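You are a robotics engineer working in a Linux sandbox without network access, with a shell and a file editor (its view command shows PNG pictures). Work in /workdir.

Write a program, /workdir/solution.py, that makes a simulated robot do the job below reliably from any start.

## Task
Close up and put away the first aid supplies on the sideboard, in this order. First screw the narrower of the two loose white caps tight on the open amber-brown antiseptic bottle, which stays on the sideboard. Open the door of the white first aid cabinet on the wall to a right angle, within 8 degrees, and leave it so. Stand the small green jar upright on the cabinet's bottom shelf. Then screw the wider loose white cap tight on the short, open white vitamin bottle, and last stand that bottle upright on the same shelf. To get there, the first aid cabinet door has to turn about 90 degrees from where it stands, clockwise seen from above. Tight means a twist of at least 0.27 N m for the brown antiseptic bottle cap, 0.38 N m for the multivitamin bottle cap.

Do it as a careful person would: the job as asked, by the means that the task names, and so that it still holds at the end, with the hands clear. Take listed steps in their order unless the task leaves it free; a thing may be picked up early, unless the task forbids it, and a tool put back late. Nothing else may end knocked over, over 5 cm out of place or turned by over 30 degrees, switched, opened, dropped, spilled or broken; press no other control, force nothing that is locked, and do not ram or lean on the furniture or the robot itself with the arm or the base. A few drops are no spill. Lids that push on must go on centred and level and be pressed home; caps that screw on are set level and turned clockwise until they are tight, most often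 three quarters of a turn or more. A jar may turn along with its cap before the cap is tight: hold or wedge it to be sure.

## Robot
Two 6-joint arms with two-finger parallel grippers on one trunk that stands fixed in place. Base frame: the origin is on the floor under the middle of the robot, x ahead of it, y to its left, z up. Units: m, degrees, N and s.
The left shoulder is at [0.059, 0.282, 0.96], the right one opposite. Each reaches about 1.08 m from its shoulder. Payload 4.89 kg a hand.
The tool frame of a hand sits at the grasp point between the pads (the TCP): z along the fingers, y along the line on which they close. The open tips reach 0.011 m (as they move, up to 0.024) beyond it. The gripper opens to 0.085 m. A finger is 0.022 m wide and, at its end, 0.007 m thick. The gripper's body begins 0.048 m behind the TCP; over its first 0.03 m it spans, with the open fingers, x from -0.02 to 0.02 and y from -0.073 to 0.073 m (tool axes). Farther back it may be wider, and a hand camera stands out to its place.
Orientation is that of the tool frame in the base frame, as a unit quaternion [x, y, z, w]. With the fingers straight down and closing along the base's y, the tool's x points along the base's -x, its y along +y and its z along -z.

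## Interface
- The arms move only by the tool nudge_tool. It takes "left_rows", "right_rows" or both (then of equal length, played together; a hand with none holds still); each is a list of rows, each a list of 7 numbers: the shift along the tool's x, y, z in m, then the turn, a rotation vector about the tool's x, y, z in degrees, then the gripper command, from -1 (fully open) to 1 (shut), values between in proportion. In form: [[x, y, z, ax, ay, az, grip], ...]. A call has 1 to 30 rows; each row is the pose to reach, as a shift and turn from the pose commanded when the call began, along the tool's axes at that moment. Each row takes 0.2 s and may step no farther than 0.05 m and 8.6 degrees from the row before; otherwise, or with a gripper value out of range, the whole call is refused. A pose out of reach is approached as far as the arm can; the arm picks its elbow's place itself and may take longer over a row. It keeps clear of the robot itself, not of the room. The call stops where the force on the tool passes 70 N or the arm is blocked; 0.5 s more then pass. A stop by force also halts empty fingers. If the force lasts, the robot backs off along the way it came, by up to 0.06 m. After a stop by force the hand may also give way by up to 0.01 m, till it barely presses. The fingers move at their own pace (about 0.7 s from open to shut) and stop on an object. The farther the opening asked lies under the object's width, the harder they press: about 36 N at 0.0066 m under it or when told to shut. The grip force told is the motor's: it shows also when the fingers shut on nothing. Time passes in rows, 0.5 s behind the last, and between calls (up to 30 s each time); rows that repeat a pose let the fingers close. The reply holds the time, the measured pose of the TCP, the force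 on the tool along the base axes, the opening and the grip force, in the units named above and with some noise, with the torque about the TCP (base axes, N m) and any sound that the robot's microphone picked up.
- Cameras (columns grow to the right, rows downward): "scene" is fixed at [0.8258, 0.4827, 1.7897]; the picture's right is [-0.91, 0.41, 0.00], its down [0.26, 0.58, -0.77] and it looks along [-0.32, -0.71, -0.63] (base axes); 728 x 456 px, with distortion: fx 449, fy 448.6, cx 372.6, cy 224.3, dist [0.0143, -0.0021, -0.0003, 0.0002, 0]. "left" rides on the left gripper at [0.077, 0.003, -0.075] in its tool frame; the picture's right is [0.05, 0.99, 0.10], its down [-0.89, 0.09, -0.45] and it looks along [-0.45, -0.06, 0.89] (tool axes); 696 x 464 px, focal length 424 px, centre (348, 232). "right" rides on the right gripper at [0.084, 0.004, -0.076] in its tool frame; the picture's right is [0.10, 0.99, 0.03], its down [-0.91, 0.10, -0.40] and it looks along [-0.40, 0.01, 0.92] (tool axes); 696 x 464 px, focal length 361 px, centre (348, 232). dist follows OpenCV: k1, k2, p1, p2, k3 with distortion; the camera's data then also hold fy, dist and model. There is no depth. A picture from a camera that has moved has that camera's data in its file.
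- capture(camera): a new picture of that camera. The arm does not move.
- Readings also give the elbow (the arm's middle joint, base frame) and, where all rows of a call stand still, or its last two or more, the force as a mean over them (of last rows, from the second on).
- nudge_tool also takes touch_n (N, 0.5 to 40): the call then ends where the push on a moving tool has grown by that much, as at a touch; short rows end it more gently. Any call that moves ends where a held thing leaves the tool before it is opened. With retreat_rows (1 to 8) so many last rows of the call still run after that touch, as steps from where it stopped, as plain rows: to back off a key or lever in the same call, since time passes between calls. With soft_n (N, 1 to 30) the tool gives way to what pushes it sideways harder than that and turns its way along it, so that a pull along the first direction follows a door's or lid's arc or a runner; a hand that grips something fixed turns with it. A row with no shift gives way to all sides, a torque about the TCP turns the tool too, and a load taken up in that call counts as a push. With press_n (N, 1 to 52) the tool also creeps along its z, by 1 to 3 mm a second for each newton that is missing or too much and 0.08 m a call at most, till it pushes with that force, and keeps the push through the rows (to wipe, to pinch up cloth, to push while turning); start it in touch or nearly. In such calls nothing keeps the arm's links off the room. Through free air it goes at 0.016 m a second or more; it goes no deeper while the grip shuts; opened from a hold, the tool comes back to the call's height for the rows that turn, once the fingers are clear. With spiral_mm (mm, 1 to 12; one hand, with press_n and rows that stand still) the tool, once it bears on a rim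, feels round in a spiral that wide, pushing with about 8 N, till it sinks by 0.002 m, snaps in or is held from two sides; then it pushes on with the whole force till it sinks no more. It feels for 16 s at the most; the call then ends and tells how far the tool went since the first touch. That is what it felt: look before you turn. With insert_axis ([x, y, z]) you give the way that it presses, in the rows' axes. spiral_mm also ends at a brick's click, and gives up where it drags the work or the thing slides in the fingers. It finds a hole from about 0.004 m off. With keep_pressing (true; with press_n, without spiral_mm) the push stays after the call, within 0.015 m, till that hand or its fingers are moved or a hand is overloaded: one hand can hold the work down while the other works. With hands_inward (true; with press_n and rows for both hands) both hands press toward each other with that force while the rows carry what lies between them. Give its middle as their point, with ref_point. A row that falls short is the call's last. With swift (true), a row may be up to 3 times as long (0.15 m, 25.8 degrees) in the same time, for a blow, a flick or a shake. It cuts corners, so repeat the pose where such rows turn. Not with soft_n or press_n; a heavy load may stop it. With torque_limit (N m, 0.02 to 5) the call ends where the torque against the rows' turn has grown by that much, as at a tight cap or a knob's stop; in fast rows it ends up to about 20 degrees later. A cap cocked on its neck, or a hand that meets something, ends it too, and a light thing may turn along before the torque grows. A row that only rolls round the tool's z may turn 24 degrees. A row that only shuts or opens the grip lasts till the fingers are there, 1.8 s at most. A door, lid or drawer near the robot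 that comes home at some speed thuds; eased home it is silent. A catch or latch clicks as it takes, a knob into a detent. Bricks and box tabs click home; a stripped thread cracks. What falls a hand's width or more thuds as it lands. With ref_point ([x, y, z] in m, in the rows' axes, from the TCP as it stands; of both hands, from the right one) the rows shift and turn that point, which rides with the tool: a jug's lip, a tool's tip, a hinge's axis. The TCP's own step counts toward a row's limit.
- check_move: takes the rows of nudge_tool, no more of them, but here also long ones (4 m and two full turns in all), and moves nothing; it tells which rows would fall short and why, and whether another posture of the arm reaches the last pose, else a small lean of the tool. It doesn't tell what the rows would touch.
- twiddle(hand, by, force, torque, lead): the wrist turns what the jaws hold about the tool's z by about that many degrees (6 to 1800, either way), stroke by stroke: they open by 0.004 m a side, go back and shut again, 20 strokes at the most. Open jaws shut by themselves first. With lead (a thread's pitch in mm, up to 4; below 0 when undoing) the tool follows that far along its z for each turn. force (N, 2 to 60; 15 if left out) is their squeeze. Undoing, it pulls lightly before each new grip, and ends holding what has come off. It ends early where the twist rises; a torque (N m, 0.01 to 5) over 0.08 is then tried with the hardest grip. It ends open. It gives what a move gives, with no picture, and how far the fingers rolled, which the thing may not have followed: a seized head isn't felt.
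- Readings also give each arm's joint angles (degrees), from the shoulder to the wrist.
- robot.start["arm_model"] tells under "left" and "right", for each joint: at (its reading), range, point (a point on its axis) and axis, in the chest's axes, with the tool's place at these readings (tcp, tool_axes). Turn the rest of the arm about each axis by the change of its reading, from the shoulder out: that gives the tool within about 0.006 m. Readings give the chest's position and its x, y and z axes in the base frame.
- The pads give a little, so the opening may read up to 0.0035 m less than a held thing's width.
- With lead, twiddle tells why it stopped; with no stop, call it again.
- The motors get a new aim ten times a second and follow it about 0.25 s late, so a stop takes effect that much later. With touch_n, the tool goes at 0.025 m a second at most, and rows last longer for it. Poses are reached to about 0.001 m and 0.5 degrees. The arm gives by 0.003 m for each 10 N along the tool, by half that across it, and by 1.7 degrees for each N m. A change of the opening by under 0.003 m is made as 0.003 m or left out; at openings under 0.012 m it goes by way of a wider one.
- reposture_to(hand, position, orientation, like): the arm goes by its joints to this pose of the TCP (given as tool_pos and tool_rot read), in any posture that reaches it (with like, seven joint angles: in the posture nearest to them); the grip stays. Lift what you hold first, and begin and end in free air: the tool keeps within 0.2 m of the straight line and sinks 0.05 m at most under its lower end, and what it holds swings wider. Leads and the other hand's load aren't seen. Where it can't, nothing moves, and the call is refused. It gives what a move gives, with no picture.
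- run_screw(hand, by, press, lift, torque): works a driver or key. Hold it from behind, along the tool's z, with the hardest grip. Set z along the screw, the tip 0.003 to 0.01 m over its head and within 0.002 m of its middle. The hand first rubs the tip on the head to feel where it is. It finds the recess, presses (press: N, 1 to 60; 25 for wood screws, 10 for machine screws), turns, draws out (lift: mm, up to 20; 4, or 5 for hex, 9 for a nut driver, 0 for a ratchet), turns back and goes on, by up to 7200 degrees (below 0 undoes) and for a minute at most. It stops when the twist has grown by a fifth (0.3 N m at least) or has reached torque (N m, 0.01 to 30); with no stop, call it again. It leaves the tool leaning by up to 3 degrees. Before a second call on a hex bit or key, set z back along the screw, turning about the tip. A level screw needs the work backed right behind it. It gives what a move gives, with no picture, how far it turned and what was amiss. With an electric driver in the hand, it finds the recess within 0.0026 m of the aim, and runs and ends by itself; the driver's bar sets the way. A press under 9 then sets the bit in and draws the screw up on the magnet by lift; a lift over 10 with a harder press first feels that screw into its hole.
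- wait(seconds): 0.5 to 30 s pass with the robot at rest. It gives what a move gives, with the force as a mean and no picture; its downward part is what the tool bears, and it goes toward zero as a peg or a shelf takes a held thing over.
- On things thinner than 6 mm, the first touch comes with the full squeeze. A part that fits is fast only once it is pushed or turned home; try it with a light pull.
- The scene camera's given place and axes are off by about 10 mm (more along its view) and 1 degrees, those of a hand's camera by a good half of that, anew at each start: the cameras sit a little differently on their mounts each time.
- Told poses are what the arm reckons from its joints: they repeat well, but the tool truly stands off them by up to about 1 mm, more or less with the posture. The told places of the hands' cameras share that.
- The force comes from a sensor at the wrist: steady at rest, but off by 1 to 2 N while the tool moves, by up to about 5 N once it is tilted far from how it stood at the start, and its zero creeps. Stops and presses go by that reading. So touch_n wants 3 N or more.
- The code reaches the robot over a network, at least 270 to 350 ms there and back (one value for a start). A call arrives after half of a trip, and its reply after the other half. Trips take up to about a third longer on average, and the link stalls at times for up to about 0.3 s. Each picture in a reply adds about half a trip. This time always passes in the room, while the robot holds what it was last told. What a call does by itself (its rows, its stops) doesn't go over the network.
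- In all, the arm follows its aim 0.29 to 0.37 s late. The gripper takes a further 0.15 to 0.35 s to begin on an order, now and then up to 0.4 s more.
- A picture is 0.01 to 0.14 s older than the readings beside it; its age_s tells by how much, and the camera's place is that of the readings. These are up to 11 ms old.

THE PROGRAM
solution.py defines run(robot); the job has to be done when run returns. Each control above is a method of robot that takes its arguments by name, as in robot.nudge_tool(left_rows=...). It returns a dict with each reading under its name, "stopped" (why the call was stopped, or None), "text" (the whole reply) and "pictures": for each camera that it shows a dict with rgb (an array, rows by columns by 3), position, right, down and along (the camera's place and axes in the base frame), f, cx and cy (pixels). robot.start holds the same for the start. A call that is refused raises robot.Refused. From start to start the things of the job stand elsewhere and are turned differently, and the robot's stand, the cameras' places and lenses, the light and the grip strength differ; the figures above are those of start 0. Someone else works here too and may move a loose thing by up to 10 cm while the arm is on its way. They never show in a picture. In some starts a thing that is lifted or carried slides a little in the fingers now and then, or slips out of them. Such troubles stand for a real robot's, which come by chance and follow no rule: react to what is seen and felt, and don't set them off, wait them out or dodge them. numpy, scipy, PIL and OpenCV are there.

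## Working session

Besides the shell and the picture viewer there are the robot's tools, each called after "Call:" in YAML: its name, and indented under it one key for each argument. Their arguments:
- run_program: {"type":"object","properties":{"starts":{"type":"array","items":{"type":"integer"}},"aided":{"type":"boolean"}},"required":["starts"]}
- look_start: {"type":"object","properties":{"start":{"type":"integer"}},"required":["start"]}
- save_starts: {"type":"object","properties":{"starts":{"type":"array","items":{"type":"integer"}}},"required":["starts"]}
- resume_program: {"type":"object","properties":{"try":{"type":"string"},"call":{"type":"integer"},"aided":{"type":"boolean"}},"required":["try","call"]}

Start 0 reads:
clock: 0.0
left_tool_pos: [0.5125, 0.2819, 1.2296]
left_tool_rot: [0.001, 1.0, 0.0, 0.0]
left_force: [0.0, 0.0, 0.0]
left_torque: [0.0, 0.0, 0.0]
left_width: 0.085
left_finger_force: 0.0
left_joint angles: [0.5, -3.8, 0.0, 80.9, 77.1, 90.0, 0.5]
left_elbow: [0.0322, 0.4131, 1.3841]
right_tool_pos: [0.3095, -0.3593, 1.4139]
right_tool_rot: [0.0, 1.0, 0.0, 0.001]
right_force: [0.0, 0.0, 0.0]
right_torque: [0.0, 0.0, 0.0]
right_width: 0.085
right_finger_force: 0.0
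right_joint angles: [-17.8, -19.2, 0.0, 60.5, 41.4, 90.0, -17.8]
right_elbow: [-0.0709, -0.3709, 1.361]
chest position: [0.0001, 0.0, 0.9599]
chest axes: [[1.0, 0.0, 0.0], [0.0, 1.0, 0.0], [0.0, 0.0, 1.0]]
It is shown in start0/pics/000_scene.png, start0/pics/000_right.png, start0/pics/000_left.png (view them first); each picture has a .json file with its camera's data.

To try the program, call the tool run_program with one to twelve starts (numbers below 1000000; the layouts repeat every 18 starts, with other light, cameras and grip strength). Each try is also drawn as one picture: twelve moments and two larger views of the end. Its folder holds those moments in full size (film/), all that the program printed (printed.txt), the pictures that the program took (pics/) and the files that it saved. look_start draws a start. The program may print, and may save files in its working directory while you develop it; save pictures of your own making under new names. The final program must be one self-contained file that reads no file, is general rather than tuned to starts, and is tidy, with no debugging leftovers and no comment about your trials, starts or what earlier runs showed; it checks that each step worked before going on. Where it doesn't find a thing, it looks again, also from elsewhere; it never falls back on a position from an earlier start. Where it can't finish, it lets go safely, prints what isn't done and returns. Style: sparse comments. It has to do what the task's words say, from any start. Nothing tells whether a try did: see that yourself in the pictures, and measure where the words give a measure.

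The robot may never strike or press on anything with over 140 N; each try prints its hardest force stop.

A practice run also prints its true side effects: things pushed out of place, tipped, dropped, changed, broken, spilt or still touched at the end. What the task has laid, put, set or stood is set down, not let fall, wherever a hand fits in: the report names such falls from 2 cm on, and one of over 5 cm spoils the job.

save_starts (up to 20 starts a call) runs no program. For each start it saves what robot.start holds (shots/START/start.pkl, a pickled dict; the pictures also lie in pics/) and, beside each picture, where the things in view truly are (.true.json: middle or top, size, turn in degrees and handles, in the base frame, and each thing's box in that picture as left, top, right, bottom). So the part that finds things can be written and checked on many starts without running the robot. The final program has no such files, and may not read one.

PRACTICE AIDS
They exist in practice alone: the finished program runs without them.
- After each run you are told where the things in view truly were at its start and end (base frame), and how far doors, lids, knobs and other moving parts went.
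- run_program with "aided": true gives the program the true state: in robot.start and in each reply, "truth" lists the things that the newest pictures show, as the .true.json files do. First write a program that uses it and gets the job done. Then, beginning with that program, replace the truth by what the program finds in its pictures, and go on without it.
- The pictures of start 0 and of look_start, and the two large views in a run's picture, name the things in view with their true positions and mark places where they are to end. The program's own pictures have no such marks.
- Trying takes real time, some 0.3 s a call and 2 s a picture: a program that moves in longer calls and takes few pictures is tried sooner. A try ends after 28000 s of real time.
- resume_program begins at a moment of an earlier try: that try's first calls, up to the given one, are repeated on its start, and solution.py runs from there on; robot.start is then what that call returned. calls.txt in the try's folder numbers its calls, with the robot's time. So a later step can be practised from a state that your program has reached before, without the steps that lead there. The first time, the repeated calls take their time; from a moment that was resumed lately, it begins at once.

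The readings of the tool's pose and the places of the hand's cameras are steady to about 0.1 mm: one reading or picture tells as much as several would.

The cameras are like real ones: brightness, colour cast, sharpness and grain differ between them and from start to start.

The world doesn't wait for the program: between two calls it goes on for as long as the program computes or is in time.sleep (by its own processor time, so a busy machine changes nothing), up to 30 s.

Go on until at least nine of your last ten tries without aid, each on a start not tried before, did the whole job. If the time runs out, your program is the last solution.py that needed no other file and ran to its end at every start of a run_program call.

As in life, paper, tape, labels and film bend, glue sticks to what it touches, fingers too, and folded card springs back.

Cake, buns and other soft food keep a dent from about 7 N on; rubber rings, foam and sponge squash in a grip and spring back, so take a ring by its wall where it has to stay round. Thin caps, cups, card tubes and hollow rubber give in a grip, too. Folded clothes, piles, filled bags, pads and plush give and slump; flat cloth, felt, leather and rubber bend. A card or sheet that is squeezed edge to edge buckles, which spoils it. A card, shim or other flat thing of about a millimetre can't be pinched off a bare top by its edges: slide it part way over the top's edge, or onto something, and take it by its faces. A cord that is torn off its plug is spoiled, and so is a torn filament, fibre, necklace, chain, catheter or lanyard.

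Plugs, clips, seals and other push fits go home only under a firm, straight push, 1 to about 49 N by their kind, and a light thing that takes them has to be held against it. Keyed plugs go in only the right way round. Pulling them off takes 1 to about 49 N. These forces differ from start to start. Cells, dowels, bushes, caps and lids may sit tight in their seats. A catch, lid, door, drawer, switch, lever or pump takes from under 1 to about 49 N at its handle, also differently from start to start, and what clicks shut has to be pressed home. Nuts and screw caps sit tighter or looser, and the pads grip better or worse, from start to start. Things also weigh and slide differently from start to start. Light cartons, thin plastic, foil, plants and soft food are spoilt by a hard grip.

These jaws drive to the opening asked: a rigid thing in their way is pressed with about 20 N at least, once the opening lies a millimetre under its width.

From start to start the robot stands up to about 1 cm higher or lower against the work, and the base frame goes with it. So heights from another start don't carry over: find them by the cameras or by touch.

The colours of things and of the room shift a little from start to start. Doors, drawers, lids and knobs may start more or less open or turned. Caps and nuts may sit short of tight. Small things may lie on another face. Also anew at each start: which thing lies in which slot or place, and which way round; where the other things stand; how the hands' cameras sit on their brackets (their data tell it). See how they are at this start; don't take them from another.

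```bash
cd /workdir; ls -laR . | head -50; for f in start0/pics/*.json; do echo $f; cat $f; echo; done; nproc; free -g; python3 -V; pip list 2>/dev/null
```

```text
.:
total 16
drwxr-xr-x  4 agent agent 4096 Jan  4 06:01 .
drwxr-xr-x 22 root  root  4096 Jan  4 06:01 ..
drwxr-xr-x  2 agent agent 4096 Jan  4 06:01 pics
drwxr-xr-x  3 agent agent 4096 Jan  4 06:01 start0

./pics:
total 8
drwxr-xr-x 2 agent agent 4096 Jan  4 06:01 .
drwxr-xr-x 4 agent agent 4096 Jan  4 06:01 ..

./start0:
total 12
drwxr-xr-x 3 agent agent 4096 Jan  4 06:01 .
drwxr-xr-x 4 agent agent 4096 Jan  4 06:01 ..
drwxr-xr-x 2 agent agent 4096 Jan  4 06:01 pics

./start0/pics:
total 1240
drwxr-xr-x 2 agent agent   4096 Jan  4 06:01 .
drwxr-xr-x 3 agent agent   4096 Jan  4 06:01 ..
-rw-r--r-- 1 agent agent    198 Jan  1  1970 000_left.json
-rw-r--r-- 1 agent agent 343007 Jan  1  1970 000_left.png
-rw-r--r-- 1 agent agent    198 Jan  1  1970 000_right.json
-rw-r--r-- 1 agent agent 498075 Jan  1  1970 000_right.png
-rw-r--r-- 1 agent agent    276 Jan  1  1970 000_scene.json
-rw-r--r-- 1 agent agent 404419 Jan  1  1970 000_scene.png
start0/pics/000_left.json
{"position": [0.4358, 0.2853, 1.3046], "right": [-0.0491, 0.9942, -0.0959], "down": [0.8906, 0.087, 0.4465], "along": [0.4523, -0.0635, -0.8896], "f": 423.6, "cx": 348.0, "cy": 232.0, "age_s": 0.09}
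start0/pics/000_right.json
{"position": [0.226, -0.3549, 1.4901], "right": [-0.101, 0.9944, -0.0305], "down": [0.9094, 0.1046, 0.4025], "along": [0.4035, 0.0129, -0.9149], "f": 360.9, "cx": 348.0, "cy": 232.0, "age_s": 0.086}
start0/pics/000_scene.json
{"position": [0.8258, 0.4827, 1.7897], "right": [-0.9126, 0.4088, 0.0], "down": [0.2588, 0.5778, -0.7741], "along": [-0.3164, -0.7064, -0.6331], "f": 449.0, "cx": 372.6, "cy": 224.3, "fy": 448.6, "dist": [0.0143, -0.0021, -0.0003, 0.0002, 0], "model": "radial", "age_s": 0.09}
2
               total        used        free      shared  buff/cache   available
Mem:               3           0           3           0           0           3
Swap:              0           0           0
Python 3.13.15
```

View /workdir/start0/pics/000_scene.png

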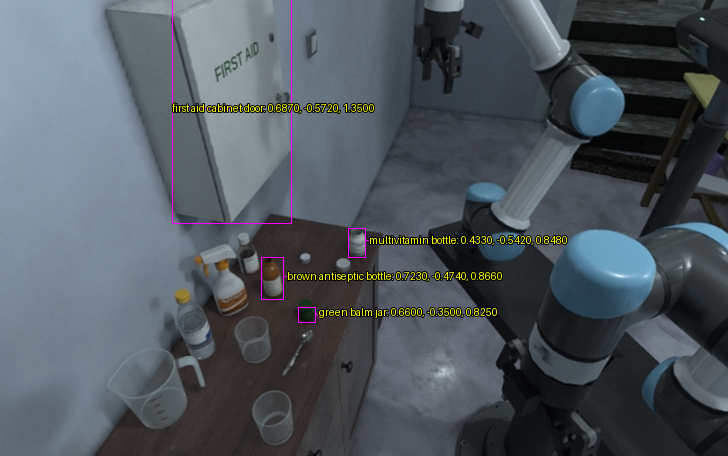

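View /workdir/start0/pics/000_left.png

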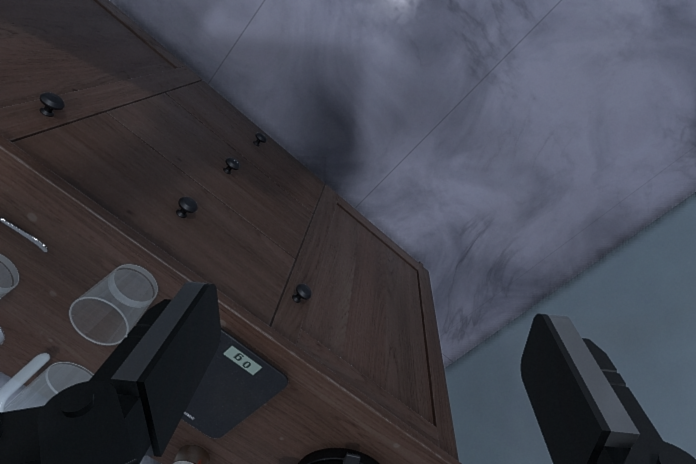

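View /workdir/start0/pics/000_right.png

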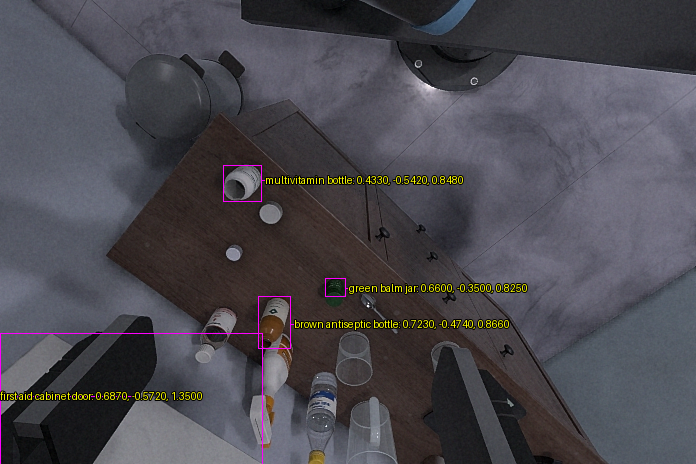

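Call:
save_starts:
  starts: [0,1,2,3,4,5,6,7,8,9,10,11,12,13,14,15,16,17]

```text
shots/0: start.pkl, pics/000_scene.true.json, pics/000_right.true.json, pics/000_left.true.json
shots/1: start.pkl, pics/000_scene.true.json, pics/000_right.true.json, pics/000_left.true.json
shots/2: start.pkl, pics/000_scene.true.json, pics/000_right.true.json, pics/000_left.true.json
shots/3: start.pkl, pics/000_scene.true.json, pics/000_right.true.json, pics/000_left.true.json
shots/4: start.pkl, pics/000_scene.true.json, pics/000_right.true.json, pics/000_left.true.json
shots/5: start.pkl, pics/000_scene.true.json, pics/000_right.true.json, pics/000_left.true.json
shots/6: start.pkl, pics/000_scene.true.json, pics/000_right.true.json, pics/000_left.true.json
shots/7: start.pkl, pics/000_scene.true.json, pics/000_right.true.json, pics/000_left.true.json
shots/8: start.pkl, pics/000_scene.true.json, pics/000_right.true.json, pics/000_left.true.json
shots/9: start.pkl, pics/000_scene.true.json, pics/000_right.true.json, pics/000_left.true.json
shots/10: start.pkl, pics/000_scene.true.json, pics/000_right.true.json, pics/000_left.true.json
shots/11: start.pkl, pics/000_scene.true.json, pics/000_right.true.json, pics/000_left.true.json
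shots/12: start.pkl, pics/000_scene.true.json, pics/000_right.true.json, pics/000_left.true.json
shots/13: start.pkl, pics/000_scene.true.json, pics/000_right.true.json, pics/000_left.true.json
shots/14: start.pkl, pics/000_scene.true.json, pics/000_right.true.json, pics/000_left.true.json
shots/15: start.pkl, pics/000_scene.true.json, pics/000_right.true.json, pics/000_left.true.json
shots/16: start.pkl, pics/000_scene.true.json, pics/000_right.true.json, pics/000_left.true.json
shots/17: start.pkl, pics/000_scene.true.json, pics/000_right.true.json, pics/000_left.true.json
```

```bash
cd /workdir; ls -R shots | head -40; python3 -c "import numpy, scipy, cv2, PIL; print(numpy.__version__, scipy.__version__, cv2.__version__, PIL.__version__)"; python3 -c "import matplotlib; print(matplotlib.__version__)"; python3 -c "import torch"; python3 -c "import sklearn"; which gcc g++ cc
```

```text
shots:
0
1
10
11
12
13
14
15
16
17
2
3
4
5
6
7
8
9

shots/0:
pics
start.pkl

shots/0/pics:
000_left.json
000_left.png
000_left.true.json
000_right.json
000_right.png
000_right.true.json
000_scene.json
000_scene.png
000_scene.true.json

shots/1:
pics
start.pkl

shots/1/pics:
2.3.5 1.16.1 4.12.0 12.3.0Traceback (most recent call last):
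  File "<string>", line 1, in <module>
    import matplotlib; print(matplotlib.__version__)
    ^^^^^^^^^^^^^^^^^
ModuleNotFoundError: No module named 'matplotlib'
Traceback (most recent call last):
  File "<string>", line 1, in <module>
    import torch
ModuleNotFoundError: No module named 'torch'
Traceback (most recent call last):
  File "<string>", line 1, in <module>
    import sklearn
ModuleNotFoundError: No module named 'sklearn'
which: no gcc in (/usr/local/sbin:/usr/local/bin:/usr/sbin:/usr/bin:/sbin:/bin)
which: no g++ in (/usr/local/sbin:/usr/local/bin:/usr/sbin:/usr/bin:/sbin:/bin)
which: no cc in (/usr/local/sbin:/usr/local/bin:/usr/sbin:/usr/bin:/sbin:/bin)
```

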